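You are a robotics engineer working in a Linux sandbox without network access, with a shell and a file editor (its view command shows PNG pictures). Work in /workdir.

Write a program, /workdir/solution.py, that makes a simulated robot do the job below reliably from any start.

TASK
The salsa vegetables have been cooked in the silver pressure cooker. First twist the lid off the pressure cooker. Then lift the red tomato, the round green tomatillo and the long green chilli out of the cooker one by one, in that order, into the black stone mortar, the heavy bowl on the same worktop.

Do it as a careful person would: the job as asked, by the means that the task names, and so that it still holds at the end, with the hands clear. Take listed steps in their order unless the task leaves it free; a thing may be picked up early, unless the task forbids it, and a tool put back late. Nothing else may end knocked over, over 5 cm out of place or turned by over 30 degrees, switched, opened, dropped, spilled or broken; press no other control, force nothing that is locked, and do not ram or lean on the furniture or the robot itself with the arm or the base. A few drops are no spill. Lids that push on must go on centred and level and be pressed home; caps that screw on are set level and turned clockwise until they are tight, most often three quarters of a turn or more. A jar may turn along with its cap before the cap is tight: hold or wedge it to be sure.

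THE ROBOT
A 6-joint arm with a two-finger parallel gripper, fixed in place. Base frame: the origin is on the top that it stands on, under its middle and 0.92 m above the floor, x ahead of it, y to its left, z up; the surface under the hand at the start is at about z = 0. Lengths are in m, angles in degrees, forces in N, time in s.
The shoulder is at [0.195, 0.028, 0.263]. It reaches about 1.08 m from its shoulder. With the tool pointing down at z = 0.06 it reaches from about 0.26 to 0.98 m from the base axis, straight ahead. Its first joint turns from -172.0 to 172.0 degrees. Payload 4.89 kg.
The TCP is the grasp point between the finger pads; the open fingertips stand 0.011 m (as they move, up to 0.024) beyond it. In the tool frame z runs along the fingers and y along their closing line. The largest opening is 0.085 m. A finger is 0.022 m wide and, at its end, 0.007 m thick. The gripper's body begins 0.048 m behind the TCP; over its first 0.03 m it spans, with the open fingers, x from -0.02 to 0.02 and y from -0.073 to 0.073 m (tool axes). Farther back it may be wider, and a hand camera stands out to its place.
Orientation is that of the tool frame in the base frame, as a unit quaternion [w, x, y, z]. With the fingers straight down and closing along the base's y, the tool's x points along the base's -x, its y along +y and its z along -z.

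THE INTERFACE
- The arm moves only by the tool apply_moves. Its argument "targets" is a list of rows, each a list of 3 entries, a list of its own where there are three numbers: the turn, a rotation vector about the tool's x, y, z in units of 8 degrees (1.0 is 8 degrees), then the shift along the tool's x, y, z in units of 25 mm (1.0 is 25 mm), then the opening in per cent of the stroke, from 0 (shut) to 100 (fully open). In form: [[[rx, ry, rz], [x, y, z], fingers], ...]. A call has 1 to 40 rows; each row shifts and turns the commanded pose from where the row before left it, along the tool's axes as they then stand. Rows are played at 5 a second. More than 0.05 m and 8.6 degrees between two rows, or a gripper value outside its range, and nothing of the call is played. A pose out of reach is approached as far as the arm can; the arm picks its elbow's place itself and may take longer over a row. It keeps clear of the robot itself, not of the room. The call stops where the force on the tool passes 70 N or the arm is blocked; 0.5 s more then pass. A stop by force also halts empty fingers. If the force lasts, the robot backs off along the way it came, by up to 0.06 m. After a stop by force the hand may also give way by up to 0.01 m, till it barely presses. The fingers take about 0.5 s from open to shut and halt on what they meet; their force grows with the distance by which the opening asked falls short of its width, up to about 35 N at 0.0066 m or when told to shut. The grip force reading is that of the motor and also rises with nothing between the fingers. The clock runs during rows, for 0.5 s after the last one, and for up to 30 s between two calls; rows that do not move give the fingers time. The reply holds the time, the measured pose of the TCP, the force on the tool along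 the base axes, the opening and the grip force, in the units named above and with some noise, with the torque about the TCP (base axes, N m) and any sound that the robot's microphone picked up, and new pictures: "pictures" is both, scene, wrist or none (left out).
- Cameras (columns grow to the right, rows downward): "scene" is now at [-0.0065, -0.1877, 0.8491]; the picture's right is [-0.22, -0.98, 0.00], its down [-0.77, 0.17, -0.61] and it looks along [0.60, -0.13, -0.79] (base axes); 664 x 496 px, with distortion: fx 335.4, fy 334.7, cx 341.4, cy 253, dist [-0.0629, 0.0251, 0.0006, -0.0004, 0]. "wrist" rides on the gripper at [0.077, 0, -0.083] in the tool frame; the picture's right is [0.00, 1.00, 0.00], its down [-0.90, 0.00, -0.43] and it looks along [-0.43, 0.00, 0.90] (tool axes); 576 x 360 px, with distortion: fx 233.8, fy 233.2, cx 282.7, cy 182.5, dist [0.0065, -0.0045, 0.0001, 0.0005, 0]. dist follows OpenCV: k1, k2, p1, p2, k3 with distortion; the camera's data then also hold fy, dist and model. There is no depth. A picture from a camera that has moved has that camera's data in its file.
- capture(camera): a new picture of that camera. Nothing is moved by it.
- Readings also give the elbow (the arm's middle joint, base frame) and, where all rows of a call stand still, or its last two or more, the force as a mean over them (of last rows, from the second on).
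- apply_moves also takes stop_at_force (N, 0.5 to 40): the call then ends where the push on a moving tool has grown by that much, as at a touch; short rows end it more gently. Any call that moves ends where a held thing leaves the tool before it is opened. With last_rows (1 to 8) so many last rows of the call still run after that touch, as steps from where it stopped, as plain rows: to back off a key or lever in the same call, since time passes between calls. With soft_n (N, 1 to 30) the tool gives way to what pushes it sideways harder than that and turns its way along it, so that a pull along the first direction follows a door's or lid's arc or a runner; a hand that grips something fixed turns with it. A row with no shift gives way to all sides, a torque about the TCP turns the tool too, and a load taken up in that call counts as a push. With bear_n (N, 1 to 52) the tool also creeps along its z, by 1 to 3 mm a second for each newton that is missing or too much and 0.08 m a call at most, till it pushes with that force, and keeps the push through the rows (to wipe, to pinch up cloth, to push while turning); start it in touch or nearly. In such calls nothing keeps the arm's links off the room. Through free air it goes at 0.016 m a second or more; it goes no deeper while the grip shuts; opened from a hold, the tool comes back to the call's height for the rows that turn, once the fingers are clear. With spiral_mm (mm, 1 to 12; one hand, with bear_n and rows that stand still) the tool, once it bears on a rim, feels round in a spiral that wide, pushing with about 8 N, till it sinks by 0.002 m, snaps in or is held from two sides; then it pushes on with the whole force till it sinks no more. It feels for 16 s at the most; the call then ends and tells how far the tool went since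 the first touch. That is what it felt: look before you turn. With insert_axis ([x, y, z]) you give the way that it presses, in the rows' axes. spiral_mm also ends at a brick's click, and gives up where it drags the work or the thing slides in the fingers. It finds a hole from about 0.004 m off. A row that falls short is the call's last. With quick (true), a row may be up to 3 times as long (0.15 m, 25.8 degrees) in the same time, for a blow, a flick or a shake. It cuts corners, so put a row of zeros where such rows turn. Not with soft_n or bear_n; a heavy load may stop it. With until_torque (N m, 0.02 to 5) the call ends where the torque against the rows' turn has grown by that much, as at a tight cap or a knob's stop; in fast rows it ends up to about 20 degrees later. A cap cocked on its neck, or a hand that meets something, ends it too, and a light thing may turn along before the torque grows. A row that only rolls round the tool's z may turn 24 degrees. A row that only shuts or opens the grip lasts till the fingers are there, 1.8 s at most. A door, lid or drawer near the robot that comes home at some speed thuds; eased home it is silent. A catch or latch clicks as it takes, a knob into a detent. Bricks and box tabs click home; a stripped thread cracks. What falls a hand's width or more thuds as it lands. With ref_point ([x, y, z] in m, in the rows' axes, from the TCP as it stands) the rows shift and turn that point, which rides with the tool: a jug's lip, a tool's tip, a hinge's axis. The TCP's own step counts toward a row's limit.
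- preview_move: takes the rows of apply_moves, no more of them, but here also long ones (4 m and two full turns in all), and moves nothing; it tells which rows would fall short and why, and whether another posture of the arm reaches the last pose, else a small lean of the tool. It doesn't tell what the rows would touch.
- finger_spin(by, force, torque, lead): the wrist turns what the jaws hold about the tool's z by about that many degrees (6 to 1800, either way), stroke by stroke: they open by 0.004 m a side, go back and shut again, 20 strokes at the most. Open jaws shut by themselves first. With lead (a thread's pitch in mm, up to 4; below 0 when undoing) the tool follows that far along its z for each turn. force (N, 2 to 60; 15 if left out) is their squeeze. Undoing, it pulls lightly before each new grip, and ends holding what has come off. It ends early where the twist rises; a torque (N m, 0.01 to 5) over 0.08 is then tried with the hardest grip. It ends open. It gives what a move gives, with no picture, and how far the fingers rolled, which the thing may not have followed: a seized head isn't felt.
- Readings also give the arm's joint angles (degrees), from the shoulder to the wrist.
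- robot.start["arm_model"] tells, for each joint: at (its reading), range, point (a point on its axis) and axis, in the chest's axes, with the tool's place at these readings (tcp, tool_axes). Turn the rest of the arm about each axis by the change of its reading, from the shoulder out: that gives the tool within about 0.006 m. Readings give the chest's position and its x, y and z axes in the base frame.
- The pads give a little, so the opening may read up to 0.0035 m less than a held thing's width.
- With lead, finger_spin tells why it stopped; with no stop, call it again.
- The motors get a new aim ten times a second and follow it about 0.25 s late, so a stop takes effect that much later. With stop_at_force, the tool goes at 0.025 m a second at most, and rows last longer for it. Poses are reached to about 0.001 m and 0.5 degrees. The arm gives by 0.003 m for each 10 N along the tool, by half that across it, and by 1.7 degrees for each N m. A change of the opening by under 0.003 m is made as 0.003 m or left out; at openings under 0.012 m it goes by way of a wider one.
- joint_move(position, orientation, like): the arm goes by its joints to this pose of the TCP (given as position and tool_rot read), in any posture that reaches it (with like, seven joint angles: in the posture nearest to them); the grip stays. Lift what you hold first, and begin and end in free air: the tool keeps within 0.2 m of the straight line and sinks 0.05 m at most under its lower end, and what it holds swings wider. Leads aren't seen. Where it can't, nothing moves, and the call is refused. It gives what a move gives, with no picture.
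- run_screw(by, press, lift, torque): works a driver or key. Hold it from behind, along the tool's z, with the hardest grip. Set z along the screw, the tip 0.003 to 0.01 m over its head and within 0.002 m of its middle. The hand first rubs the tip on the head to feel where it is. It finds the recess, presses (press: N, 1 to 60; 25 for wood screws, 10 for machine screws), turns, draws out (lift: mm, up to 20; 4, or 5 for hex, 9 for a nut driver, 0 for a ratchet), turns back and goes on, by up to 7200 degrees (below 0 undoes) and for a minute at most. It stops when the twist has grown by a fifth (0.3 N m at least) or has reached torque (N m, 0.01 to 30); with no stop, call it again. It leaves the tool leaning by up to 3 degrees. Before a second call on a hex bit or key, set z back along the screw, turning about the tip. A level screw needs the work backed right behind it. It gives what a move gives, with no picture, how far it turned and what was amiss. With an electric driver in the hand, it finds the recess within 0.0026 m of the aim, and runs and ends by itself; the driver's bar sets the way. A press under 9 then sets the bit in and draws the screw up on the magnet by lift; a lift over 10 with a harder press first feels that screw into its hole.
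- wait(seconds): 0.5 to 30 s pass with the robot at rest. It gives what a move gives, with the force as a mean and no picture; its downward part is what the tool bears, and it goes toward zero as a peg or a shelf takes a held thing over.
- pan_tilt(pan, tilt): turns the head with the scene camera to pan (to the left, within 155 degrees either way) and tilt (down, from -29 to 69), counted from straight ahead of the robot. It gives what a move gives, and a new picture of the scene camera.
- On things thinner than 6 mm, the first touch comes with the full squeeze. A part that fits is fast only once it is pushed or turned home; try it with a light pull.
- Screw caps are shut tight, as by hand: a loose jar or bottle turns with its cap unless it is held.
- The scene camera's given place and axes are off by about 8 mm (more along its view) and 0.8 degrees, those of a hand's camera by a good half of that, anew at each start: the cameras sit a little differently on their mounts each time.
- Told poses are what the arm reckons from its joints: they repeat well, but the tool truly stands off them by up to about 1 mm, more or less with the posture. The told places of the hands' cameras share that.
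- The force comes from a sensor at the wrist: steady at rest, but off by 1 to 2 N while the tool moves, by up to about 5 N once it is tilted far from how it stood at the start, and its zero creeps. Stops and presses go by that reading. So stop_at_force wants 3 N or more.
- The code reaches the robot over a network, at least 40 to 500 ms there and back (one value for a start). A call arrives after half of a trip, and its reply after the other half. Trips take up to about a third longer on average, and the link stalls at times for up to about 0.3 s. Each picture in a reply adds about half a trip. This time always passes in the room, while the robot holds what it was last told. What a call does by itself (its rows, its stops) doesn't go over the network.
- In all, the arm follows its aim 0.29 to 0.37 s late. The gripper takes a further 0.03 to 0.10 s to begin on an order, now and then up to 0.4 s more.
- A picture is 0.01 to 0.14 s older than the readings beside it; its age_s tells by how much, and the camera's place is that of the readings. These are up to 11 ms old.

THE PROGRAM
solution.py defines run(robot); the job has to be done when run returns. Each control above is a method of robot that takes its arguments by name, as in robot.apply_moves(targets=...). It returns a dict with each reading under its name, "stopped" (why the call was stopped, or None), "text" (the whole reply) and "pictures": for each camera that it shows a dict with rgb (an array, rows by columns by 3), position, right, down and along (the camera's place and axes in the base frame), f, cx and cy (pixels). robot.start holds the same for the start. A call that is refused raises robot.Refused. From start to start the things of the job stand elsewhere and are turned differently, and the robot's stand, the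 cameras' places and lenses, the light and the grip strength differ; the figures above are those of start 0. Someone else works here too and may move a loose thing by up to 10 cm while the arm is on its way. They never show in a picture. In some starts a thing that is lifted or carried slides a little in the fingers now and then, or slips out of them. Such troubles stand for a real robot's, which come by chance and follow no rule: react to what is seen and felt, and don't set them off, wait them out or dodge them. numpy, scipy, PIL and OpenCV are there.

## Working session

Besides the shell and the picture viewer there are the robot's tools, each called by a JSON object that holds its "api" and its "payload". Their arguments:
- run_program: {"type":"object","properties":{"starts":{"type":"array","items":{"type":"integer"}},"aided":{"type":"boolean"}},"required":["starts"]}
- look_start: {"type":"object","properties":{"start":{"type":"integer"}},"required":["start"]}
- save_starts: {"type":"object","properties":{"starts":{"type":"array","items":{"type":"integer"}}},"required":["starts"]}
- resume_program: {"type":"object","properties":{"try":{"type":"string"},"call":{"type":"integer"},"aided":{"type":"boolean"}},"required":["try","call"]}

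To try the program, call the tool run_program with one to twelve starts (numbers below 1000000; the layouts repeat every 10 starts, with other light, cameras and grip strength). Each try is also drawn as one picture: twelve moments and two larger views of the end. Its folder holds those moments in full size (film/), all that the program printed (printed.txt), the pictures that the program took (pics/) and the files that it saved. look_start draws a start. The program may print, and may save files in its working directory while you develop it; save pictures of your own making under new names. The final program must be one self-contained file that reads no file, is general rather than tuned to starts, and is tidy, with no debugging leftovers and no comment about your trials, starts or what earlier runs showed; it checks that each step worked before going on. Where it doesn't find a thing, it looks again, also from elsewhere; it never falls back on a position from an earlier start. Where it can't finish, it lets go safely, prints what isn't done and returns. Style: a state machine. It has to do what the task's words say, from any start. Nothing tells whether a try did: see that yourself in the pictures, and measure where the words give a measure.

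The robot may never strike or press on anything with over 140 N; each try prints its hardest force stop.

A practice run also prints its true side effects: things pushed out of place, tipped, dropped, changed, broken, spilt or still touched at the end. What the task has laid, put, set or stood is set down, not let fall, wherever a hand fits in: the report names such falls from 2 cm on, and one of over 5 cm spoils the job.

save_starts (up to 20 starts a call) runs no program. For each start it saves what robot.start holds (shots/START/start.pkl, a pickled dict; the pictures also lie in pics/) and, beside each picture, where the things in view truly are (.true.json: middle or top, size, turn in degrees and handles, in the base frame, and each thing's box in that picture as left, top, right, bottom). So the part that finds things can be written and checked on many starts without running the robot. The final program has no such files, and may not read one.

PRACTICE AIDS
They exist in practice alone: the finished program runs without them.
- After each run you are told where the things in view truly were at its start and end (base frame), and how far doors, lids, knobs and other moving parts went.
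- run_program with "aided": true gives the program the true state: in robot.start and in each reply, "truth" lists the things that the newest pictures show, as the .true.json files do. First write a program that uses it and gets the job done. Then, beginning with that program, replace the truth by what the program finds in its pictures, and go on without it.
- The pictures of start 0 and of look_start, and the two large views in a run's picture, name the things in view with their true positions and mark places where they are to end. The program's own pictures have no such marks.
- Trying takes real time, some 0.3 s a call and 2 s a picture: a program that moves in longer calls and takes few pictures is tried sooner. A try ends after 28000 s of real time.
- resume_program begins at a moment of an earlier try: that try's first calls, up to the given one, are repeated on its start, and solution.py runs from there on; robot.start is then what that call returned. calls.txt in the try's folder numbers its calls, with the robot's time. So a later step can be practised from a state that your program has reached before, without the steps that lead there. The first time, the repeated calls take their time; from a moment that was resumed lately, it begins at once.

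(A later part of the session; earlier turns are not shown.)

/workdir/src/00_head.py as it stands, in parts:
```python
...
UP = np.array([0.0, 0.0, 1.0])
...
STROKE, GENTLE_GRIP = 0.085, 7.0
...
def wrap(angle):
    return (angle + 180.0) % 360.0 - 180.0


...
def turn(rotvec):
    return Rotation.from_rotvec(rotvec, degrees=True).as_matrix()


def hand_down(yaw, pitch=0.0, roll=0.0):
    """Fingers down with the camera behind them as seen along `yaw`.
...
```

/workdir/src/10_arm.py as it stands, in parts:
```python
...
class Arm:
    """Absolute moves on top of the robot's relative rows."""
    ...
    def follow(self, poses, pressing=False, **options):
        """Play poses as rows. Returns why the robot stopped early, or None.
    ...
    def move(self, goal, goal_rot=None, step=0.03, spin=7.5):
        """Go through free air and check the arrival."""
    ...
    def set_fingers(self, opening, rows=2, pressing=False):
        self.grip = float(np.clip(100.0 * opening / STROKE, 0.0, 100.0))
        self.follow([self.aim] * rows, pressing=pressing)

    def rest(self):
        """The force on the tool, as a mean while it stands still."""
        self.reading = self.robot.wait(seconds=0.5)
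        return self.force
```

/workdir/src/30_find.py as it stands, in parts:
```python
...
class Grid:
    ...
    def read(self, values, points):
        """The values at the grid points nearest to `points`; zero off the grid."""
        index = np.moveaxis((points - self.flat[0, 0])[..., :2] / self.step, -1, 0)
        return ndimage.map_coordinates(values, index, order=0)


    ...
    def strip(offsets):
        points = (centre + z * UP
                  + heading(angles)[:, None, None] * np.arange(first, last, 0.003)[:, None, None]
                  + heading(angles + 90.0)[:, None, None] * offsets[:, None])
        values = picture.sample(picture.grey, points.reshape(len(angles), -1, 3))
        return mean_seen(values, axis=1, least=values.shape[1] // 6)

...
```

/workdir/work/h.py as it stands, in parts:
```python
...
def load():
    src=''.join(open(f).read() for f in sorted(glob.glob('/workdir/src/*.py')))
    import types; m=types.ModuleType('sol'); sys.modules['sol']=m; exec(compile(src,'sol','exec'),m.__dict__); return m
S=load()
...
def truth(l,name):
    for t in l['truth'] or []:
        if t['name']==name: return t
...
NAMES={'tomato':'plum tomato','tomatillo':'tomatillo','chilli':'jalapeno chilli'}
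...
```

{"api": "resume_program", "payload": {"try": "025_start9", "call": 71, "aided": true}}

```text
start 9: the program ran to its end; ended at 158 s after 1 calls; force stops 0; side effects: plum tomato broken; plum tomato is still touched; picture: runs/030_start9/film.png
truly, at the start (base frame, m): pressure cooker middle [0.534, -0.491, 0.075], turned 45.0 degrees; lava stone mortar middle [0.796, 0.107, 0.05], turned -42.0 degrees; pressure cooker lid middle [0.53, -0.488, 0.178], turned 45.0 degrees
truly, at the end (base frame, m): pressure cooker middle [0.532, -0.491, 0.075], turned 42.0 degrees; plum tomato middle [0.451, -0.402, 0.029], turned 42.0 degrees; lava stone mortar middle [0.796, 0.107, 0.05], turned -42.0 degrees; tomatillo middle [0.486, -0.438, 0.026], turned 42.0 degrees; jalapeno chilli middle [0.514, -0.469, 0.019], turned 42.0 degrees; pressure cooker lid middle [0.537, -0.201, 0.028], turned 55.0 degrees
```

```bash
cd /workdir && for d in runs/024_start? runs/025_start*; do echo -n "$d: "; awk '/plan_grasp/{n=0; split($0,a,"\x27"); nm=a[2]; inb=1} inb&&/STOP/{n++} /grip True|grip False/{printf "%s(%d) %s %s; ", substr(nm,1,7), n, $(NF-1), $NF; inb=0} /lay_lid_down/{l=1} l&&/feel True/{printf "FULL %s | ", $NF; l=0} /plan_set_down/{s=1} s&&/feel True/{printf "-> %s %s | ", $(NF-1),$NF; s=0}' $d/printed.txt; echo; done
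```

```text
runs/024_start0: FULL 34.9 | tomato(2) 0.0661 7.3; tomato(2) 0.0623 14.0; -> 0.0623 14.5 | tomatil(0) 0.042 11.1; -> 0.042 11.2 | chilli(0) 0.0224 11.2; -> 0.0217 7.8 | 
runs/024_start1: FULL 31.6 | tomato(0) 0.0673 9.2; -> 0.0669 7.9 | tomatil(1) 0.042 10.5; -> 0.042 9.9 | chilli(0) 0.0224 11.8; -> 0.022 6.3 | 
runs/024_start2: FULL 28.2 | tomato(0) 0.0675 8.4; -> 0.0675 7.6 | tomatil(0) 0.0433 10.6; -> 0.0433 10.2 | chilli(1) 0.0226 7.2; -> 0.0218 5.9 | 
runs/024_start3: FULL 37.9 | tomato(0) 0.0676 8.6; -> 0.066 4.0 | tomatil(0) 0.0424 9.8; -> 0.0416 7.4 | chilli(0) 0.0224 9.7; -> 0.0216 7.2 | 
runs/025_start10: FULL 39.8 | tomato(1) 0.066 8.0; tomato(1) 0.064 8.8; -> 0.0632 7.2 | tomatil(1) 0.0424 15.7; -> 0.0408 8.6 | chilli(0) 0.0224 8.8; -> 0.0216 6.9 | 
runs/025_start11: FULL 28.5 | tomato(2) 0.064 8.1; -> 0.0632 5.6 | tomatil(0) 0.0424 12.2; -> 0.042 11.6 | chilli(1) 0.0224 8.6; -> 0.022 8.2 | 
runs/025_start12: FULL 41.4 | tomato(0) 0.0673 9.2; -> 0.0673 8.6 | tomatil(0) 0.0425 13.5; -> 0.0425 14.1 | chilli(0) 0.0224 9.6; -> 0.0224 8.8 | 
runs/025_start13: FULL 40.9 | tomato(0) 0.0672 10.6; -> 0.0669 8.1 | tomatil(0) 0.0417 11.8; -> 0.0417 11.1 | chilli(0) 0.0224 10.1; -> 0.0216 9.0 | 
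runs/025_start14: FULL 28.2 | tomato(0) 0.0675 8.4; -> 0.0675 7.9 | tomatil(0) 0.0428 12.6; -> 0.0428 12.5 | chilli(1) 0.0224 7.9; -> 0.0224 8.0 | 
runs/025_start15: FULL 30.9 | tomato(0) 0.0676 9.8; -> 0.0676 8.7 | tomatil(0) 0.0428 11.0; -> 0.0428 9.9 | chilli(0) 0.0224 8.3; -> 0.0216 6.1 | 
runs/025_start4: FULL 0.0 | tomato(0) 0.068 7.1; -> 0.0673 3.9 | tomatil(1) 0.0413 10.8; -> 0.0393 2.4 | tomatil(1) 0.038 10.0; chilli(0) 0.022 9.7; -> 0.0215 8.8 | 
runs/025_start5: FULL 29.2 | tomato(0) 0.067 13.5; -> 0.0662 12.7 | tomatil(0) 0.0428 11.5; -> 0.0421 9.1 | chilli(0) 0.0223 7.9; -> 0.022 6.8 | 
runs/025_start6: FULL 37.2 | tomato(0) 0.0675 8.9; -> 0.0672 7.1 | tomatil(0) 0.0429 13.5; -> 0.0424 12.7 | chilli(0) 0.0224 9.4; -> 0.0224 8.7 | 
runs/025_start7: FULL 33.2 | tomato(0) 0.0677 7.6; -> 0.0677 7.9 | tomatil(0) 0.0425 11.4; -> 0.0425 10.8 | chilli(0) 0.0223 9.0; -> 0.0223 8.4 | 
runs/025_start8: FULL 29.5 | tomato(0) 0.0675 8.0; -> 0.0663 6.3 | tomatil(0) 0.0429 10.2; -> 0.0425 10.5 | chilli(0) 0.0222 7.4; -> 0.0218 6.7 | 
runs/025_start9: FULL 45.0 | tomato(3) 0.0592 10.9; -> 0.0592 10.7 | tomatil(0) 0.0415 12.2; -> 0.04 5.9 | chilli(0) 0.0225 11.0; -> 0.022 9.8 | 
```

```bash
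cd /workdir && cat > work/callno.py <<'EOF'
import sys,re
for d in sys.argv[1:]:
    calls={l.split()[1]:l.split()[0] for l in open(d+'/calls.txt') if l[0].isdigit() and 'apply' in l}
    L=open(d+'/printed.txt').read().split('\n'); out=[]
    for i,l in enumerate(L):
        if 'plan_grasp' in l:
            f=[x for x in L[i+1:i+4] if 'feel' in x]
            out.append((l.split("'")[1],calls.get(f[-1].split()[2])))
    print(d,out)
EOF
python work/callno.py runs/024_start? runs/025_start*
cat > work/exp_grip.py <<'EOF'


def run(robot):
    arm=Arm(robot)
    def show(tag):
        r=arm.reading
        print(tag,r['clock'],r['ft_force'],'w',r['width'],'g',r['grip_force'],(r['stopped'] or '')[:40])
    for o in np.arange(0.072,0.0615,-0.0007):
        arm.set_fingers(o+0.0032,rows=1)
        arm.set_fingers(o,rows=1); show('%.4f'%o)
EOF
cat src/00_head.py src/10_arm.py work/exp_grip.py > solution.py
```

```text
runs/024_start0 [('tomato', '56'), ('tomatillo', '84'), ('chilli', '108')]
runs/024_start1 [('tomato', '56'), ('tomatillo', '80'), ('chilli', '103')]
runs/024_start2 [('tomato', '57'), ('tomatillo', '81'), ('chilli', '104')]
runs/024_start3 [('tomato', '56'), ('tomatillo', '81'), ('chilli', '104')]
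runs/025_start10 [('tomato', '56'), ('tomatillo', '83'), ('chilli', '107')]
runs/025_start11 [('tomato', '56'), ('tomatillo', '81'), ('chilli', '104')]
runs/025_start12 [('tomato', '56'), ('tomatillo', '81'), ('chilli', '104')]
runs/025_start13 [('tomato', '56'), ('tomatillo', '81'), ('chilli', '105')]
runs/025_start14 [('tomato', '57'), ('tomatillo', '82'), ('chilli', '107')]
runs/025_start15 [('tomato', '56'), ('tomatillo', '84'), ('chilli', '112')]
runs/025_start4 [('tomato', '53'), ('tomato', '66'), ('tomato', '79'), ('tomato', '91'), ('tomato', '104'), ('tomato', '116'), ('tomatillo', '140'), ('chilli', '164')]
runs/025_start5 [('tomato', '65'), ('tomatillo', '89'), ('chilli', '113')]
runs/025_start6 [('tomato', '57'), ('tomatillo', '82'), ('chilli', '106')]
runs/025_start7 [('tomato', '56'), ('tomatillo', '81'), ('chilli', '105')]
runs/025_start8 [('tomato', '58'), ('tomatillo', '82'), ('chilli', '105')]
runs/025_start9 [('tomato', '67'), ('tomatillo', '94'), ('chilli', '118')]
```

{"api": "resume_program", "payload": {"try": "025_start5", "call": 65, "aided": true}}

```text
start 5: the program ran to its end; ended at 185 s after 30 calls; force stops 0; side effects: plum tomato is still touched; picture: runs/031_start5/film.png
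truly, at the start (base frame, m): pressure cooker middle [0.498, -0.456, 0.075], turned 45.0 degrees; lava stone mortar middle [0.757, 0.146, 0.05], turned 144.0 degrees; tortilla press lid middle [0.85, 0.044, 0.143], turned to 112.0 degrees (shut 0.0, open 112.0); tongs middle [0.707, -0.02, 0.015], turned 135.0 degrees; pressure cooker lid middle [0.495, -0.452, 0.178], turned 45.0 degrees
truly, at the end (base frame, m): pressure cooker middle [0.499, -0.457, 0.075], turned 47.0 degrees; plum tomato middle [0.412, -0.374, 0.029], turned 46.0 degrees; lava stone mortar middle [0.757, 0.146, 0.05], turned 144.0 degrees; tomatillo middle [0.448, -0.409, 0.026], turned 47.0 degrees; jalapeno chilli middle [0.478, -0.438, 0.019], turned 47.0 degrees; pressure cooker lid middle [0.568, -0.161, 0.028], turned 77.0 degrees
truly, parts that move: tortilla press lid turns from 0 (shut) to 112 (open) degrees: 112 at the start, 112 to 112 on the way, 112 at the end
0.0720 150.1 [-0.5, -0.5, 0.4] w 0.072 g 0.1 
0.0713 152.8 [-0.5, -0.6, 0.5] w 0.072 g 0.0 
0.0706 154.8 [-0.3, -0.7, 0.9] w 0.0713 g 0.4 
0.0699 157.4 [-0.5, -0.5, 1.2] w 0.0706 g 1.0 
0.0692 160.3 [-0.3, -0.7, 1.2] w 0.0706 g 1.0 
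0.0685 163.0 [-0.2, -0.8, 1.6] w 0.0698 g 1.7 
0.0678 165.2 [-0.7, -0.2, 3.4] w 0.0695 g 3.8 
0.0671 168.1 [-0.7, -0.9, 2.0] w 0.0691 g 4.7 
0.0664 170.0 [-0.1, -1.2, 2.6] w 0.0691 g 3.9 
0.0657 172.2 [-0.5, -0.4, 4.2] w 0.0684 g 6.5 
0.0650 174.2 [-0.9, -0.3, 4.4] w 0.0684 g 6.4 
0.0643 176.9 [-0.8, -0.6, 4.1] w 0.068 g 7.7 
0.0636 179.6 [-0.4, -0.7, 4.0] w 0.0673 g 9.4 
0.0629 182.5 [0.2, -0.2, 5.0] w 0.0673 g 9.3 
0.0622 184.9 [0.0, -1.3, 2.0] w 0.0662 g 12.4
```

{"api": "resume_program", "payload": {"try": "025_start12", "call": 56, "aided": true}}

```text
start 12: the program ran to its end; ended at 175 s after 30 calls; force stops 0; side effects: plum tomato broken; plum tomato is still touched; pressure cooker is still touched; picture: runs/032_start12/film.png
truly, at the start (base frame, m): pressure cooker middle [0.569, -0.527, 0.075], turned 45.0 degrees; lava stone mortar middle [0.838, 0.073, 0.05], turned -43.0 degrees
truly, at the end (base frame, m): pressure cooker middle [0.567, -0.525, 0.075], turned 41.0 degrees; plum tomato middle [0.488, -0.434, 0.029], turned 40.0 degrees; lava stone mortar middle [0.838, 0.073, 0.05], turned -43.0 degrees; tomatillo middle [0.522, -0.472, 0.026], turned 41.0 degrees; jalapeno chilli middle [0.549, -0.503, 0.019], turned 41.0 degrees; pressure cooker lid middle [0.611, -0.188, 0.028], turned 85.0 degrees; tongs middle [0.777, -0.091, 0.015], turned 135.0 degrees
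truly, parts that move: tortilla press lid turns from 0 (shut) to 112 (open) degrees: 112 at the start, 112 to 112 on the way, 112 at the end; flour cupboard drawer slides from 0 (shut) to 390 (open) mm: 0 at the start, 0 to 0 on the way, 0 at the end; bowl cupboard drawer slides from 0 (shut) to 390 (open) mm: 0 at the start, 0 to 0 on the way, 0 at the end
0.0720 135.7 [0.4, 0.0, 0.1] w 0.0721 g 0.1 
0.0713 137.7 [0.3, 0.1, -0.1] w 0.0711 g 0.4 
0.0706 139.7 [0.7, -0.1, 0.0] w 0.0711 g 0.0 
0.0699 141.9 [0.3, 0.0, 0.5] w 0.0707 g 0.6 
0.0692 144.1 [0.0, 0.0, 1.2] w 0.07 g 1.2 
0.0685 147.9 [0.4, -0.2, 0.2] w 0.0694 g 0.0 stopped in row 1: the held thing left th
0.0678 150.1 [0.6, 0.0, 0.3] w 0.0687 g 1.1 
0.0671 153.6 [-0.1, 0.1, 0.5] w 0.068 g 2.4 
0.0664 156.9 [0.0, 0.5, 2.6] w 0.0677 g 3.2 
0.0657 160.3 [0.7, -0.1, -0.5] w 0.0663 g 0.6 stopped in row 1: the held thing left th
0.0650 163.2 [0.8, -0.3, 0.5] w 0.0663 g 2.1 
0.0643 165.7 [0.1, 0.5, 1.2] w 0.0649 g 0.7 stopped in row 1: the held thing left th
0.0636 169.1 [0.3, 0.0, 0.4] w 0.0643 g 1.9 
0.0629 171.8 [0.0, 0.2, 0.9] w 0.0639 g 2.3 
0.0622 174.8 [0.6, 0.5, -0.2] w 0.0632 g 1.8 stopped in row 1: the held thing left th
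```

```bash
cd /workdir && cat > work/exp_grip.py <<'EOF'


def run(robot):
    arm=Arm(robot)
    def show(tag):
        r=arm.reading
        print(tag,r['clock'],r['ft_force'],'w',r['width'],'g',r['grip_force'],'L %.1f'%(r['width']*1e3+r['grip_force']/2.4),(r['stopped'] or '')[:40])
    arm.set_fingers(0.074,rows=1); show('74')
    arm.set_fingers(0.066,rows=1); show('66')
    print(arm.reading['text'][-400:]); print(list(arm.reading))
    arm.rest(); show('rest')
    for i in range(4):
        arm.set_fingers(0.074,rows=1); show('74')
        arm.set_fingers(0.066,rows=1); show('66')
    for i in range(4):
        arm.set_fingers(0.085,rows=1); show('85')
        arm.set_fingers(0.066,rows=1); show('66')
EOF
cat src/00_head.py src/10_arm.py work/exp_grip.py > solution.py
```

```text
(no output)
```

{"api": "resume_program", "payload": {"try": "025_start12", "call": 56}}

```text
start 12: the program ran to its end; ended at 156 s after 19 calls; force stops 0; side effects: plum tomato is still touched; picture: runs/033_start12/film.png
truly, at the start (base frame, m): pressure cooker middle [0.569, -0.527, 0.075], turned 45.0 degrees; lava stone mortar middle [0.838, 0.073, 0.05], turned -43.0 degrees
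truly, at the end (base frame, m): pressure cooker middle [0.567, -0.525, 0.075], turned 41.0 degrees; plum tomato middle [0.489, -0.434, 0.029], turned 40.0 degrees; lava stone mortar middle [0.838, 0.073, 0.05], turned -43.0 degrees; tomatillo middle [0.522, -0.472, 0.026], turned 41.0 degrees; jalapeno chilli middle [0.549, -0.503, 0.019], turned 41.0 degrees; pressure cooker lid middle [0.611, -0.188, 0.028], turned 85.0 degrees; tongs middle [0.777, -0.091, 0.015], turned 135.0 degrees
74 134.0 [0.5, 0.2, 0.2] w 0.0741 g 0.1 L 74.1 
66 135.6 [0.4, -0.2, 2.6] w 0.0683 g 5.4 L 70.5 
t: [-0.059, 0.918, -0.385, -0.073]
ft_force: [0.4, -0.2, 2.6]
mean force: [0.23, 0.02, 1.29]
moment: [0.01, 0.0, 0.02]
width: 0.0683
grip_force: 5.4
joint angles: [-58.3, 41.9, 0.0, 96.8, 127.9, 89.4, 167.1]
elbow: [0.215, -0.2379, 0.5792]
joints allow a turn about the tool's z of: [0.0, -340.0]
chest position: [-0.0, -0.0001, 0.2632]
chest axes: [[1.0, 0.0, 0.0], [0.0, 1.0, 0.0], [0.0, 0.0, 1.0]]
['stopped', 'text', 'clock', 'position', 'tool_rot', 'ft_force', 'mean force', 'moment', 'width', 'grip_force', 'joint angles', 'elbow', "joints allow a turn about the tool's z of", 'chest position', 'chest axes', 'pictures']
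rest 136.7 [0.4, 0.0, 2.6] w 0.0683 g 5.5 L 70.6 
74 137.9 [0.1, -0.2, -0.1] w 0.0745 g 0.1 L 74.5 
66 139.1 [0.2, -0.4, 2.5] w 0.0683 g 5.3 L 70.5 
74 140.3 [0.4, 0.1, 0.0] w 0.0741 g 0.1 L 74.1 
66 141.5 [0.6, -0.4, 2.2] w 0.068 g 6.1 L 70.5 
74 142.7 [0.3, -0.2, -0.1] w 0.0745 g 0.1 L 74.5 
66 143.9 [0.6, -0.1, 2.2] w 0.0683 g 5.7 L 70.7 
74 145.1 [0.5, -0.2, -0.1] w 0.0748 g 0.1 L 74.8 
66 146.3 [0.3, -0.1, 2.3] w 0.068 g 6.7 L 70.8 
85 147.6 [0.6, 0.1, -0.3] w 0.0853 g 0.0 L 85.3 
66 148.8 [0.4, 0.1, 2.2] w 0.0683 g 5.3 L 70.5 
85 150.0 [-0.1, -0.3, 0.0] w 0.0853 g 0.0 L 85.3 
66 151.2 [0.2, -0.8, 2.1] w 0.0683 g 5.9 L 70.8 
85 152.3 [0.2, 0.0, -0.2] w 0.0853 g 0.1 L 85.3 
66 153.5 [0.2, -0.5, 2.4] w 0.0683 g 5.2 L 70.5 
85 154.7 [0.0, 0.2, -0.4] w 0.0853 g 0.0 L 85.3 
66 155.9 [0.2, -0.6, 2.0] w 0.0683 g 5.2 L 70.5
```

{"api": "resume_program", "payload": {"try": "025_start9", "call": 67, "aided": true}}

```text
start 9: the program ran to its end; ended at 174 s after 19 calls; force stops 0; side effects: plum tomato broken; plum tomato is still touched; picture: runs/034_start9/film.png
truly, at the start (base frame, m): pressure cooker middle [0.534, -0.491, 0.075], turned 45.0 degrees; lava stone mortar middle [0.796, 0.107, 0.05], turned -42.0 degrees; pressure cooker lid middle [0.53, -0.488, 0.178], turned 45.0 degrees
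truly, at the end (base frame, m): pressure cooker middle [0.532, -0.491, 0.075], turned 42.0 degrees; plum tomato middle [0.451, -0.402, 0.029], turned 41.0 degrees; lava stone mortar middle [0.796, 0.107, 0.05], turned -42.0 degrees; tomatillo middle [0.486, -0.438, 0.026], turned 42.0 degrees; jalapeno chilli middle [0.514, -0.469, 0.019], turned 42.0 degrees; pressure cooker lid middle [0.537, -0.201, 0.028], turned 55.0 degrees
74 152.2 [0.6, 0.5, 0.4] w 0.0745 g 0.0 L 74.5 
66 153.9 [0.5, -0.2, 0.5] w 0.066 g 0.0 L 66.0 stopped in row 1: the held thing left th
idth: 0.066
grip_force: 0.0
joint angles: [-59.6, 37.7, 0.0, 106.0, 133.4, 89.6, 164.0]
elbow: [0.1973, -0.221, 0.599]
joints allow a turn about the tool's z of: [10.0, -340.0]
chest position: [-0.0001, -0.0, 0.2629]
chest axes: [[1.0, 0.0, 0.0], [0.0, 1.0, 0.0], [0.0, 0.0, 1.0]]
head pan, tilt: [-5.9, 55.2]
stopped in row 1: the held thing left the tool; the commanded pose is now the measured one
['stopped', 'text', 'clock', 'position', 'tool_rot', 'ft_force', 'mean force', 'moment', 'width', 'grip_force', 'joint angles', 'elbow', "joints allow a turn about the tool's z of", 'chest position', 'chest axes', 'head pan, tilt', 'stopped in row 1', 'truth', 'pictures']
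rest 155.1 [0.4, 0.2, 0.1] w 0.066 g 0.2 L 66.1 
74 156.3 [0.4, 0.1, 0.6] w 0.074 g 0.1 L 74.0 
66 157.5 [0.3, 0.2, 0.8] w 0.0665 g 0.7 L 66.8 
74 158.6 [0.6, 0.0, 0.2] w 0.074 g 0.1 L 74.0 
66 159.8 [0.7, -0.1, 0.4] w 0.0665 g 0.7 L 66.8 
74 161.0 [0.5, 0.0, 0.3] w 0.0745 g 0.0 L 74.5 
66 162.0 [0.4, -0.1, 0.3] w 0.0665 g 0.2 L 66.6 
74 163.2 [0.7, 0.1, 0.2] w 0.0745 g 0.0 L 74.5 
66 164.4 [0.3, 0.1, 0.5] w 0.0665 g 0.2 L 66.6 
85 165.5 [0.4, 0.1, 0.3] w 0.0853 g 0.0 L 85.3 
66 166.7 [0.3, 0.1, 0.4] w 0.0665 g 0.5 L 66.7 
85 167.9 [0.5, 0.3, 0.2] w 0.0853 g 0.1 L 85.3 
66 169.1 [0.5, -0.2, 0.4] w 0.0665 g 0.3 L 66.6 
85 170.3 [0.3, 0.0, 0.2] w 0.0853 g 0.1 L 85.3 
66 171.5 [0.3, 0.1, 0.6] w 0.0665 g 0.3 L 66.6 
85 172.7 [0.4, 0.1, -0.2] w 0.0853 g 0.1 L 85.3 
66 173.9 [0.2, -0.1, 0.6] w 0.0665 g 0.0 L 66.5
```

```bash
cd /workdir && sed -n 44,53p runs/025_start9/calls.txt; cat > work/exp_grip.py <<'EOF'


def run(robot):
    arm=Arm(robot)
    def show(tag):
        r=arm.reading
        print(tag,r['clock'],r['ft_force'],'w',r['width'],'g',r['grip_force'],(r['stopped'] or '')[:40])
    for o in (30,29.5,29,28.5,28,27.5,27,26,25,24,22):
        arm.set_fingers(0.036,rows=1)
        t=arm.reading['clock']
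        arm.set_fingers(o/1e3,rows=1); show('%.1f %.1f'%(o,arm.reading['clock']-t))
        arm.rest(); show('    rest')
EOF
cat src/00_head.py src/10_arm.py work/exp_grip.py > solution.py
```

```text
44 89.8 s capture
45 93.3 s apply_moves
46 93.5 s capture
47 95.7 s apply_moves
48 98.7 s apply_moves
49 99.9 s wait
50 101.8 s apply_moves
51 103.8 s apply_moves
52 105.0 s wait
53 106.6 s apply_moves
```

{"api": "resume_program", "payload": {"try": "025_start9", "call": 49, "aided": true}}

```text
start 9: the program ran to its end; ended at 140 s after 33 calls; force stops 0; side effects: pressure cooker/cap is still touched; picture: runs/035_start9/film.png
truly, at the start (base frame, m): pressure cooker middle [0.534, -0.491, 0.075], turned 45.0 degrees; lava stone mortar middle [0.796, 0.107, 0.05], turned -42.0 degrees; pressure cooker lid middle [0.53, -0.488, 0.178], turned 45.0 degrees
truly, at the end (base frame, m): pressure cooker middle [0.532, -0.491, 0.075], turned 42.0 degrees; lava stone mortar middle [0.796, 0.107, 0.05], turned -42.0 degrees; pressure cooker lid middle [0.551, -0.441, 0.179], turned 85.0 degrees; paper towel roll middle [0.91, -0.398, 0.143], turned 45.0 degrees
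truly, parts that move: tortilla press lid turns from 0 (shut) to 112 (open) degrees: 112 at the start, 112 to 112 on the way, 112 at the end
30.0 1.2 102.2 [0.3, 0.1, 0.6] w 0.03 g 0.0 
    rest 103.4 [0.7, 0.0, 0.7] w 0.03 g 0.0 
29.5 1.2 106.0 [0.6, 0.1, 0.4] w 0.0293 g 0.0 
    rest 107.2 [0.2, 0.4, 0.8] w 0.0293 g 0.1 
29.0 1.2 109.6 [0.2, 0.0, 0.5] w 0.0293 g 0.1 
    rest 110.7 [0.5, 0.2, 0.5] w 0.0293 g 0.1 
28.5 1.2 113.1 [0.4, 0.1, 0.6] w 0.028 g 0.1 
    rest 114.3 [0.2, 0.3, 0.5] w 0.028 g 0.0 
28.0 1.2 116.6 [0.3, 0.1, 0.7] w 0.028 g 0.1 
    rest 117.8 [0.4, 0.4, 0.6] w 0.028 g 0.0 
27.5 1.2 120.2 [0.2, 0.4, 0.6] w 0.028 g 3.2 
    rest 121.3 [-0.1, 0.6, 0.8] w 0.028 g 3.0 
27.0 1.2 123.7 [0.4, 0.1, 0.4] w 0.028 g 3.9 
    rest 124.8 [0.1, 0.1, 0.8] w 0.028 g 3.9 
26.0 1.4 127.4 [0.1, 1.0, 1.6] w 0.028 g 18.0 
    rest 128.6 [0.1, 0.8, 1.7] w 0.028 g 17.1 
25.0 1.2 131.0 [0.6, -0.3, 0.2] w 0.028 g 18.1 
    rest 132.2 [0.2, 0.1, 0.2] w 0.028 g 18.2 
24.0 1.2 134.6 [0.8, -0.9, 0.7] w 0.028 g 25.9 
    rest 135.8 [0.4, 0.0, 0.9] w 0.028 g 26.3 
22.0 1.6 138.5 [-0.3, 0.5, 1.9] w 0.028 g 43.9 
    rest 139.7 [0.7, -0.9, 0.7] w 0.028 g 43.5
```

```bash
cd /workdir && cat > work/exp_grip.py <<'EOF'


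def run(robot):
    arm=Arm(robot)
    t=[arm.reading['clock']]
    def show(tag):
        r=arm.reading
        print(tag,'%.1f'%(r['clock']-t[0]),r['position'][2],r['ft_force'],'w',r['width'],'g',r['grip_force'],'L %.1f'%(r['width']*1e3+r['grip_force']/2.4),(r['stopped'] or '')[:40]); t[0]=r['clock']
    p=arm.aim[0]
    for i in range(5):
        arm.set_fingers(0.074,rows=1)
        arm.grip=100*0.066/STROKE
        arm.follow([(p+0.001*UP*((i+1)%2),arm.aim[1])]); show('66')
        arm.rest(); show('  rest')
EOF
cat src/00_head.py src/10_arm.py work/exp_grip.py > solution.py
```

```text
(no output)
```

{"api": "resume_program", "payload": {"try": "025_start9", "call": 67, "aided": true}}

```text
start 9: the program ran to its end; ended at 170 s after 15 calls; force stops 0; side effects: plum tomato broken; plum tomato is still touched; picture: runs/036_start9/film.png
truly, at the start (base frame, m): pressure cooker middle [0.534, -0.491, 0.075], turned 45.0 degrees; lava stone mortar middle [0.796, 0.107, 0.05], turned -42.0 degrees; pressure cooker lid middle [0.53, -0.488, 0.178], turned 45.0 degrees
truly, at the end (base frame, m): pressure cooker middle [0.532, -0.491, 0.075], turned 42.0 degrees; plum tomato middle [0.451, -0.402, 0.029], turned 41.0 degrees; lava stone mortar middle [0.796, 0.107, 0.05], turned -42.0 degrees; tomatillo middle [0.486, -0.438, 0.026], turned 42.0 degrees; jalapeno chilli middle [0.514, -0.469, 0.019], turned 42.0 degrees; pressure cooker lid middle [0.537, -0.201, 0.028], turned 55.0 degrees
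66 2.2 0.0296 [0.4, 0.3, 2.9] w 0.0653 g 36.8 L 80.6 
  rest 1.2 0.0286 [0.1, 0.0, -0.3] w 0.066 g 0.6 L 66.2 
66 2.7 0.0286 [-0.1, -0.2, 0.5] w 0.066 g 0.8 L 66.3 
  rest 1.2 0.0286 [0.4, 0.1, 0.3] w 0.066 g 0.4 L 66.2 
66 2.2 0.0291 [0.5, 0.0, -0.8] w 0.066 g 0.5 L 66.2 
  rest 1.2 0.0291 [0.5, -0.1, -0.5] w 0.066 g 0.4 L 66.2 
66 2.7 0.0281 [0.6, -0.1, 0.1] w 0.0665 g 0.1 L 66.5 
  rest 1.2 0.0281 [0.8, -0.1, 0.1] w 0.0665 g 0.9 L 66.9 
66 2.8 0.029 [0.7, -0.4, 0.0] w 0.0665 g 0.5 L 66.7 
  rest 1.2 0.029 [0.7, -0.1, 0.1] w 0.0665 g 0.2 L 66.6
```

```bash
cd /workdir && cat > work/exp_grip.py <<'EOF'


def run(robot):
    arm=Arm(robot)
    t=[arm.reading['clock']]
    def show(tag):
        r=arm.reading
        print(tag,'%.1f'%(r['clock']-t[0]),r['position'][2],r['ft_force'],'w',r['width'],'g',r['grip_force'],'L %.1f'%(r['width']*1e3+r['grip_force']/2.4),(r['stopped'] or '')[:40]); t[0]=r['clock']
    for o in (64,64,64,64,63,63,64.5,64.5,65,65,65.5,65.5,66,66,66.5):
        arm.set_fingers(0.078,rows=1); t[0]=arm.reading['clock']
        arm.set_fingers(o/1e3,rows=1); show(str(o))
EOF
cat src/00_head.py src/10_arm.py work/exp_grip.py > solution.py
```

```text
(no output)
```

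{"api": "resume_program", "payload": {"try": "025_start9", "call": 67, "aided": true}}

```text
start 9: the program ran to its end; ended at 188 s after 30 calls; force stops 0; side effects: plum tomato broken; picture: runs/037_start9/film.png
truly, at the start (base frame, m): pressure cooker middle [0.534, -0.491, 0.075], turned 45.0 degrees; lava stone mortar middle [0.796, 0.107, 0.05], turned -42.0 degrees; pressure cooker lid middle [0.53, -0.488, 0.178], turned 45.0 degrees
truly, at the end (base frame, m): pressure cooker middle [0.532, -0.491, 0.075], turned 42.0 degrees; plum tomato middle [0.451, -0.402, 0.029], turned 41.0 degrees; lava stone mortar middle [0.796, 0.107, 0.05], turned -42.0 degrees; tomatillo middle [0.486, -0.438, 0.026], turned 42.0 degrees; jalapeno chilli middle [0.514, -0.469, 0.019], turned 42.0 degrees; pressure cooker lid middle [0.537, -0.201, 0.028], turned 55.0 degrees
64 1.7 0.0277 [0.4, -0.1, 0.5] w 0.0645 g 0.1 L 64.5 stopped in row 1: the held thing left th
64 1.2 0.0278 [0.5, 0.1, 1.0] w 0.0648 g 0.7 L 65.1 
64 1.2 0.0278 [0.4, -0.3, 0.8] w 0.0648 g 0.5 L 65.0 
64 1.2 0.028 [0.7, 0.0, 0.8] w 0.0645 g 1.5 L 65.1 
63 1.2 0.0282 [0.7, 0.3, 1.3] w 0.064 g 1.9 L 64.8 
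63 1.5 0.0277 [0.4, -0.2, 0.5] w 0.0635 g 0.1 L 63.5 stopped in row 1: the held thing left th
64.5 1.2 0.0276 [0.7, -0.2, 0.0] w 0.0648 g 0.2 L 64.9 
64.5 1.1 0.0275 [0.2, -0.2, 0.2] w 0.0648 g 0.1 L 64.8 
65 1.3 0.0275 [0.4, -0.3, 0.0] w 0.0655 g 0.0 L 65.5 
65 1.2 0.0276 [0.3, 0.3, -0.4] w 0.0655 g 0.0 L 65.5 
65.5 1.2 0.0275 [0.6, -0.1, -0.1] w 0.0655 g 0.0 L 65.5 
65.5 1.1 0.0274 [0.5, 0.0, -0.3] w 0.0655 g 0.1 L 65.5 
66 1.2 0.0273 [0.5, 0.1, -0.3] w 0.0668 g 0.1 L 66.8 
66 1.2 0.0282 [0.9, -0.3, 0.2] w 0.0668 g 0.1 L 66.8 
66.5 1.2 0.0281 [0.6, -0.2, 0.2] w 0.0668 g 0.0 L 66.8
```

```bash
cd /workdir && cat > work/t9.py <<'EOF'
from h import *
import re,ast
for d in sorted(glob.glob('/workdir/runs/024_start?'))+sorted(glob.glob('/workdir/runs/025_start*'),key=lambda x:int(x.split('start')[1])):
    log=pickle.load(open(d+'/log.pkl','rb'))
    L=open(d+'/printed.txt').read().split('\n')
    for name in sys.argv[1:]:
        idx=[i for i,l in enumerate(L) if "plan_grasp ('%s'"%name in l][-1]
        g=ast.literal_eval(L[idx].split('plan_grasp')[1].strip())
        j=idx+1; n=0
        while 'grip' not in L[j]:
            if 'feel' in L[j]: pos=np.array(ast.literal_eval('['+L[j].split('[')[1].split(']')[0]+']')); tt=float(L[j].split()[2])
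            if 'STOP' in L[j]: n+=1
            j+=1
        t=[truth(l,NAMES[name]) for l in log if l['tag']=='fetch' and l['clock']<tt][-1]
        rot=S.turn(np.array(g[4][0]))@S.hand_down(g[4][1])
        print(d[-11:],name,'stops',n,'off',np.round((np.array(t['centre'])-pos)@rot*1e3,1),'yawerr',round(S.wrap(2*(g[4][1]+90-t['yaw']))/2),'lean',np.round(np.array(g[4][0])@S.turn(g[4][1]*S.UP))[:2],L[j].split()[-2:], 'dt %.1f'%(float(L[j].split()[2])-tt))
EOF
cd work && python t9.py tomato; python t9.py tomatillo; python t9.py chilli; sed -n 24,36p ../runs/024_start0/printed.txt | cut -c1-150
```

```text
/024_start0 tomato stops 2 off [-1.3 -1.9  0.1] yawerr 3 lean [ -0. -10.] ['0.0661', '7.3'] dt 7.5
/024_start1 tomato stops 0 off [-2.  -2.4  0.4] yawerr 4 lean [ -1. -10.] ['0.0673', '9.2'] dt 4.8
/024_start2 tomato stops 0 off [-1.8 -2.  -0.8] yawerr 4 lean [ -0. -11.] ['0.0675', '8.4'] dt 4.1
/024_start3 tomato stops 0 off [-3.8  2.6 -0.6] yawerr 4 lean [ -0. -10.] ['0.0676', '8.6'] dt 4.9
/025_start4 tomato stops 0 off [-1.5 -0.9  0.3] yawerr 3 lean [ -3. -10.] ['0.068', '7.1'] dt 4.6
/025_start5 tomato stops 0 off [-2.2  0.7  0.8] yawerr 4 lean [  0. -10.] ['0.067', '13.5'] dt 7.0
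/025_start6 tomato stops 0 off [-2.4 -0.5  0.6] yawerr 5 lean [ -3. -10.] ['0.0675', '8.9'] dt 5.7
/025_start7 tomato stops 0 off [-1.6 -0.   0.2] yawerr 4 lean [ -3. -10.] ['0.0677', '7.6'] dt 5.1
/025_start8 tomato stops 0 off [-0.5 -0.   0.5] yawerr 4 lean [ -3. -10.] ['0.0675', '8.0'] dt 5.2
/025_start9 tomato stops 3 off [-3.3 -1.4 -0.4] yawerr 4 lean [ -3. -10.] ['0.0592', '10.9'] dt 8.4
025_start10 tomato stops 1 off [-2.2  1.1 -0.7] yawerr 4 lean [  0. -10.] ['0.066', '8.0'] dt 5.6
025_start11 tomato stops 2 off [-2.1 -1.1  0.1] yawerr 5 lean [ -0. -11.] ['0.064', '8.1'] dt 8.0
025_start12 tomato stops 0 off [-0.9 -0.  -1. ] yawerr 3 lean [ -3. -10.] ['0.0673', '9.2'] dt 5.5
025_start13 tomato stops 0 off [-1.2  1.4  0.5] yawerr 3 lean [  0. -10.] ['0.0672', '10.6'] dt 5.9
025_start14 tomato stops 0 off [-1.1 -1.4  0.3] yawerr 4 lean [ -3. -10.] ['0.0675', '8.4'] dt 5.6
025_start15 tomato stops 0 off [-1.4 -0.6  0.5] yawerr 3 lean [ -1. -10.] ['0.0676', '9.8'] dt 4.6
/024_start0 tomatillo stops 0 off [-1.6  1.5  4.6] yawerr -12 lean [-1.  5.] ['0.042', '11.1'] dt 6.9
/024_start1 tomatillo stops 1 off [ 1.2 -0.5  5. ] yawerr -7 lean [0. 5.] ['0.042', '10.5'] dt 5.4
/024_start2 tomatillo stops 0 off [0.8 0.9 4.5] yawerr -6 lean [0. 5.] ['0.0433', '10.6'] dt 4.6
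/024_start3 tomatillo stops 0 off [-0.8 -0.9  5.3] yawerr -12 lean [-1.  5.] ['0.0424', '9.8'] dt 5.6
/025_start4 tomatillo stops 1 off [ 0.4 -0.   5.4] yawerr -9 lean [-0.  5.] ['0.0413', '10.8'] dt 6.3
/025_start5 tomatillo stops 0 off [0.3 0.5 5.6] yawerr -7 lean [0. 5.] ['0.0428', '11.5'] dt 5.4
/025_start6 tomatillo stops 0 off [ 2.2 -0.4  4.8] yawerr -4 lean [0. 5.] ['0.0429', '13.5'] dt 4.8
/025_start7 tomatillo stops 0 off [ 0.8 -0.5  4.9] yawerr -12 lean [-0.  5.] ['0.0425', '11.4'] dt 5.2
/025_start8 tomatillo stops 0 off [-0.1 -1.2  5. ] yawerr -9 lean [-0.  5.] ['0.0429', '10.2'] dt 5.2
/025_start9 tomatillo stops 0 off [1.6 1.5 4.5] yawerr -10 lean [-0.  5.] ['0.0415', '12.2'] dt 6.3
025_start10 tomatillo stops 1 off [ 0.4 -1.6  4.8] yawerr -8 lean [-0.  5.] ['0.0424', '15.7'] dt 5.5
025_start11 tomatillo stops 0 off [-0.4 -0.8  4.9] yawerr -10 lean [-0.  5.] ['0.0424', '12.2'] dt 7.0
025_start12 tomatillo stops 0 off [-3.3 -0.9  4.7] yawerr -9 lean [-0.  5.] ['0.0425', '13.5'] dt 5.1
025_start13 tomatillo stops 0 off [-0.1 -1.   4.4] yawerr -4 lean [0. 5.] ['0.0417', '11.8'] dt 6.0
025_start14 tomatillo stops 0 off [1.6 1.5 5.7] yawerr -6 lean [0. 5.] ['0.0428', '12.6'] dt 4.7
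025_start15 tomatillo stops 0 off [1.4 2.6 4.9] yawerr -5 lean [0. 5.] ['0.0428', '11.0'] dt 4.3
/024_start0 chilli stops 0 off [ 5.   0.7 17.7] yawerr -80 lean [15.  0.] ['0.0224', '11.2'] dt 5.1
/024_start1 chilli stops 0 off [ 4.6  1.4 18.6] yawerr -79 lean [15. -0.] ['0.0224', '11.8'] dt 3.6
/024_start2 chilli stops 1 off [ 5.1  1.1 18.8] yawerr -80 lean [15. -0.] ['0.0226', '7.2'] dt 3.7
/024_start3 chilli stops 0 off [ 4.   1.2 19.4] yawerr -79 lean [15.  0.] ['0.0224', '9.7'] dt 4.4
/025_start4 chilli stops 0 off [ 3.9  2.3 18. ] yawerr -80 lean [15.  1.] ['0.022', '9.7'] dt 5.2
/025_start5 chilli stops 0 off [ 4.8  1.5 18.4] yawerr -80 lean [15.  0.] ['0.0223', '7.9'] dt 4.3
/025_start6 chilli stops 0 off [ 3.   2.  19.3] yawerr -79 lean [15. -0.] ['0.0224', '9.4'] dt 4.1
/025_start7 chilli stops 0 off [ 4.4  1.3 18.7] yawerr -80 lean [15. -0.] ['0.0223', '9.0'] dt 4.7
/025_start8 chilli stops 0 off [ 2.8  1.5 18.6] yawerr -80 lean [14.  0.] ['0.0222', '7.4'] dt 4.4
/025_start9 chilli stops 0 off [ 5.5  0.  18.5] yawerr -79 lean [15.  0.] ['0.0225', '11.0'] dt 4.7
025_start10 chilli stops 0 off [ 2.1  1.5 18.6] yawerr -79 lean [15.  0.] ['0.0224', '8.8'] dt 4.9
025_start11 chilli stops 1 off [ 2.9  0.9 19.2] yawerr -79 lean [15. -0.] ['0.0224', '8.6'] dt 5.0
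025_start12 chilli stops 0 off [ 2.1  1.7 18.4] yawerr -80 lean [15.  1.] ['0.0224', '9.6'] dt 4.2
025_start13 chilli stops 0 off [ 3.3  2.1 18.6] yawerr -80 lean [15.  1.] ['0.0224', '10.1'] dt 4.0
025_start14 chilli stops 1 off [ 4.5  0.3 18.9] yawerr -80 lean [15. -0.] ['0.0224', '7.9'] dt 4.2
025_start15 chilli stops 0 off [ 7.5  1.3 18.7] yawerr -80 lean [15. -0.] ['0.0224', '8.3'] dt 3.9
   cooker [ 0.4815 -0.436   0.    ] lid -2.2 pot -47.4 gap 45.2
> fetch 127.4
    plan_grasp ('tomato', [0.451, -0.4046, 0.029], 46, [0.451, -0.4046, 0.029], [[7.0, 7.0, -0.0], 136.0], 0.085, 0.0078)
   feel False 146.8 [0.4526, -0.4056, 0.0393] [-0.2, 0.2, 0.4] 0.0847 0.1
   feel False 149.1 [0.4506, -0.4053, 0.0289] [0.3, -0.4, 0.7] 0.0847 0.1
   STOP stopped in row 1: the held thing left the tool; the commanded pose is 
   STOP stopped in row 1: the held thing left the tool; the commanded pose is 
   grip True 156.6 [0.4511, -0.4053, 0.0292] [-0.2, 0.2, 2.3] 0.0661 7.3
   STOP stopped in row 2: the held thing left the tool; the commanded pose is 
   grip True 161.4 [0.4512, -0.4056, 0.0377] [-0.3, -0.6, -0.2] 0.0623 14.0
> deliver 163.3
    plan_set_down ([-0.006, 0.012, 0.071], -61, [])
   feel False 185.7 [0.7872, 0.134, 0.1213] [-0.2, -0.4, -0.4] 0.0623 14.2
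```

```bash
cd /workdir && cat > work/exp_grip.py <<'EOF'


def run(robot):
    arm=Arm(robot)
    t=[arm.reading['clock']]
    def show(tag):
        r=arm.reading
        print(tag,'%.1f'%(r['clock']-t[0]),r['position'][2],r['ft_force'],'w',r['width'],'g',r['grip_force'],'L %.1f'%(r['width']*1e3+r['grip_force']/2.4),(r['stopped'] or '')[:40]); t[0]=r['clock']
    p=arm.aim[0]
    for i,o in enumerate((66,66,66,66,65,64,68,68,67,67)):
        arm.set_fingers(0.076,rows=1); t[0]=arm.reading['clock']
        arm.grip=100*o/1e3/STROKE
        arm.follow([(p+0.0005*UP*((i+1)%2),arm.aim[1])]); show(str(o))
        arm.rest(); show('  rest')
EOF
cat src/00_head.py src/10_arm.py work/exp_grip.py > solution.py
```

```text
(no output)
```

{"api": "resume_program", "payload": {"try": "025_start12", "call": 56, "aided": true}}

```text
start 12: the program ran to its end; ended at 172 s after 30 calls; force stops 0; side effects: plum tomato is still touched; picture: runs/038_start12/film.png
truly, at the start (base frame, m): pressure cooker middle [0.569, -0.527, 0.075], turned 45.0 degrees; lava stone mortar middle [0.838, 0.073, 0.05], turned -43.0 degrees
truly, at the end (base frame, m): pressure cooker middle [0.567, -0.525, 0.075], turned 41.0 degrees; plum tomato middle [0.489, -0.434, 0.029], turned 38.0 degrees; lava stone mortar middle [0.838, 0.073, 0.05], turned -43.0 degrees; tomatillo middle [0.522, -0.472, 0.026], turned 41.0 degrees; jalapeno chilli middle [0.549, -0.503, 0.019], turned 41.0 degrees; pressure cooker lid middle [0.611, -0.188, 0.028], turned 85.0 degrees; tongs middle [0.777, -0.091, 0.015], turned 135.0 degrees
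66 1.6 0.0284 [0.3, 0.1, 1.6] w 0.068 g 5.5 L 70.3 
  rest 1.1 0.0284 [0.2, 0.2, 1.5] w 0.068 g 5.5 L 70.3 
66 1.2 0.0291 [-0.3, 0.9, 4.3] w 0.0683 g 6.7 L 71.1 
  rest 1.1 0.029 [-0.3, 0.9, 4.2] w 0.0683 g 5.9 L 70.8 
66 1.2 0.0299 [-0.3, 0.6, 4.1] w 0.068 g 7.0 L 70.9 
  rest 1.1 0.0299 [-0.4, 0.6, 4.1] w 0.068 g 7.1 L 71.0 
66 1.2 0.0301 [-0.3, 0.9, 5.5] w 0.0683 g 6.5 L 71.0 
  rest 1.1 0.0301 [-0.7, 0.7, 5.0] w 0.0683 g 6.5 L 71.0 
65 1.0 0.03 [-1.5, 0.1, 9.5] w 0.068 g 10.0 L 72.2 
  rest 1.1 0.0297 [-1.4, 0.2, 9.3] w 0.068 g 9.6 L 72.0 
64 1.2 0.0302 [-1.4, -1.7, 10.6] w 0.0677 g 12.4 L 72.9 
  rest 1.1 0.0302 [-1.3, -1.7, 11.0] w 0.0677 g 11.7 L 72.6 
68 1.7 0.026 [0.8, -0.5, 4.7] w 0.0697 g 3.3 L 71.1 
  rest 1.1 0.0259 [0.5, -0.8, 4.6] w 0.0697 g 3.4 L 71.1 
68 1.0 0.0263 [0.4, -1.3, 2.3] w 0.0694 g 3.8 L 71.0 
  rest 1.1 0.0263 [0.1, -0.9, 2.3] w 0.0694 g 4.4 L 71.2 
67 1.7 0.0275 [0.2, 0.1, -1.0] w 0.0683 g 4.2 L 70.0 
  rest 1.2 0.0275 [0.3, -0.1, -1.1] w 0.0683 g 3.8 L 69.9 
67 1.2 0.0281 [0.3, 0.0, 1.5] w 0.0683 g 4.7 L 70.3 
  rest 1.1 0.0281 [0.3, -0.4, 1.7] w 0.0683 g 4.8 L 70.3
```

```bash
cd /workdir && cat > work/exp_grip.py <<'EOF'


def run(robot):
    arm=Arm(robot)
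    t=[arm.reading['clock']]
    def show(tag):
        r=arm.reading
        print(tag,'%.1f'%(r['clock']-t[0]),r['position'][2],r['ft_force'],'w',r['width'],'g',r['grip_force'],'L %.1f'%(r['width']*1e3+r['grip_force']/2.4),(r['stopped'] or '')[:40]); t[0]=r['clock']
    arm.move(arm.aim[0]+0.005*UP)
    for o in (66,66,66,66,65,65,68,68,67.5,67,64,64):
        arm.set_fingers(0.078,rows=1); t[0]=arm.reading['clock']
        arm.set_fingers(o/1e3,rows=1); show(str(o))
EOF
cat src/00_head.py src/10_arm.py work/exp_grip.py > solution.py
```

```text
(no output)
```

{"api": "resume_program", "payload": {"try": "025_start9", "call": 67, "aided": true}}

```text
start 9: the program ran to its end; ended at 182 s after 25 calls; force stops 0; side effects: plum tomato is still touched; picture: runs/039_start9/film.png
truly, at the start (base frame, m): pressure cooker middle [0.534, -0.491, 0.075], turned 45.0 degrees; lava stone mortar middle [0.796, 0.107, 0.05], turned -42.0 degrees; pressure cooker lid middle [0.53, -0.488, 0.178], turned 45.0 degrees
truly, at the end (base frame, m): pressure cooker middle [0.532, -0.491, 0.075], turned 42.0 degrees; plum tomato middle [0.452, -0.401, 0.029], turned 41.0 degrees; lava stone mortar middle [0.796, 0.107, 0.05], turned -42.0 degrees; tomatillo middle [0.486, -0.438, 0.026], turned 42.0 degrees; jalapeno chilli middle [0.514, -0.469, 0.019], turned 42.0 degrees; pressure cooker lid middle [0.537, -0.201, 0.028], turned 55.0 degrees
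66 1.7 0.033 [1.0, 0.1, -0.5] w 0.066 g 0.8 L 66.3 stopped in row 1: the held thing left th
66 1.2 0.0331 [0.6, 0.2, 0.9] w 0.0665 g 0.7 L 66.8 
66 1.1 0.0332 [0.5, 0.1, 0.4] w 0.0665 g 0.6 L 66.8 
66 1.2 0.0332 [0.7, 0.1, 0.3] w 0.0668 g 0.6 L 67.0 
65 1.4 0.0338 [0.5, 0.4, 1.9] w 0.0648 g 3.9 L 66.4 
65 1.4 0.0333 [0.6, 0.3, 1.6] w 0.0648 g 3.5 L 66.3 
68 1.3 0.0333 [0.9, 0.0, 0.5] w 0.0685 g 0.1 L 68.5 
68 1.2 0.0332 [0.8, 0.0, 0.3] w 0.0685 g 0.0 L 68.5 
67.5 1.2 0.0332 [1.0, 0.2, 0.3] w 0.0673 g 0.0 L 67.3 
67 1.1 0.0332 [0.8, 0.4, 0.3] w 0.0673 g 0.0 L 67.3 
64 1.4 0.034 [0.2, 0.8, 3.3] w 0.0648 g 4.5 L 66.7 
64 1.2 0.0336 [0.1, -0.2, 1.1] w 0.0648 g 4.1 L 66.5
```

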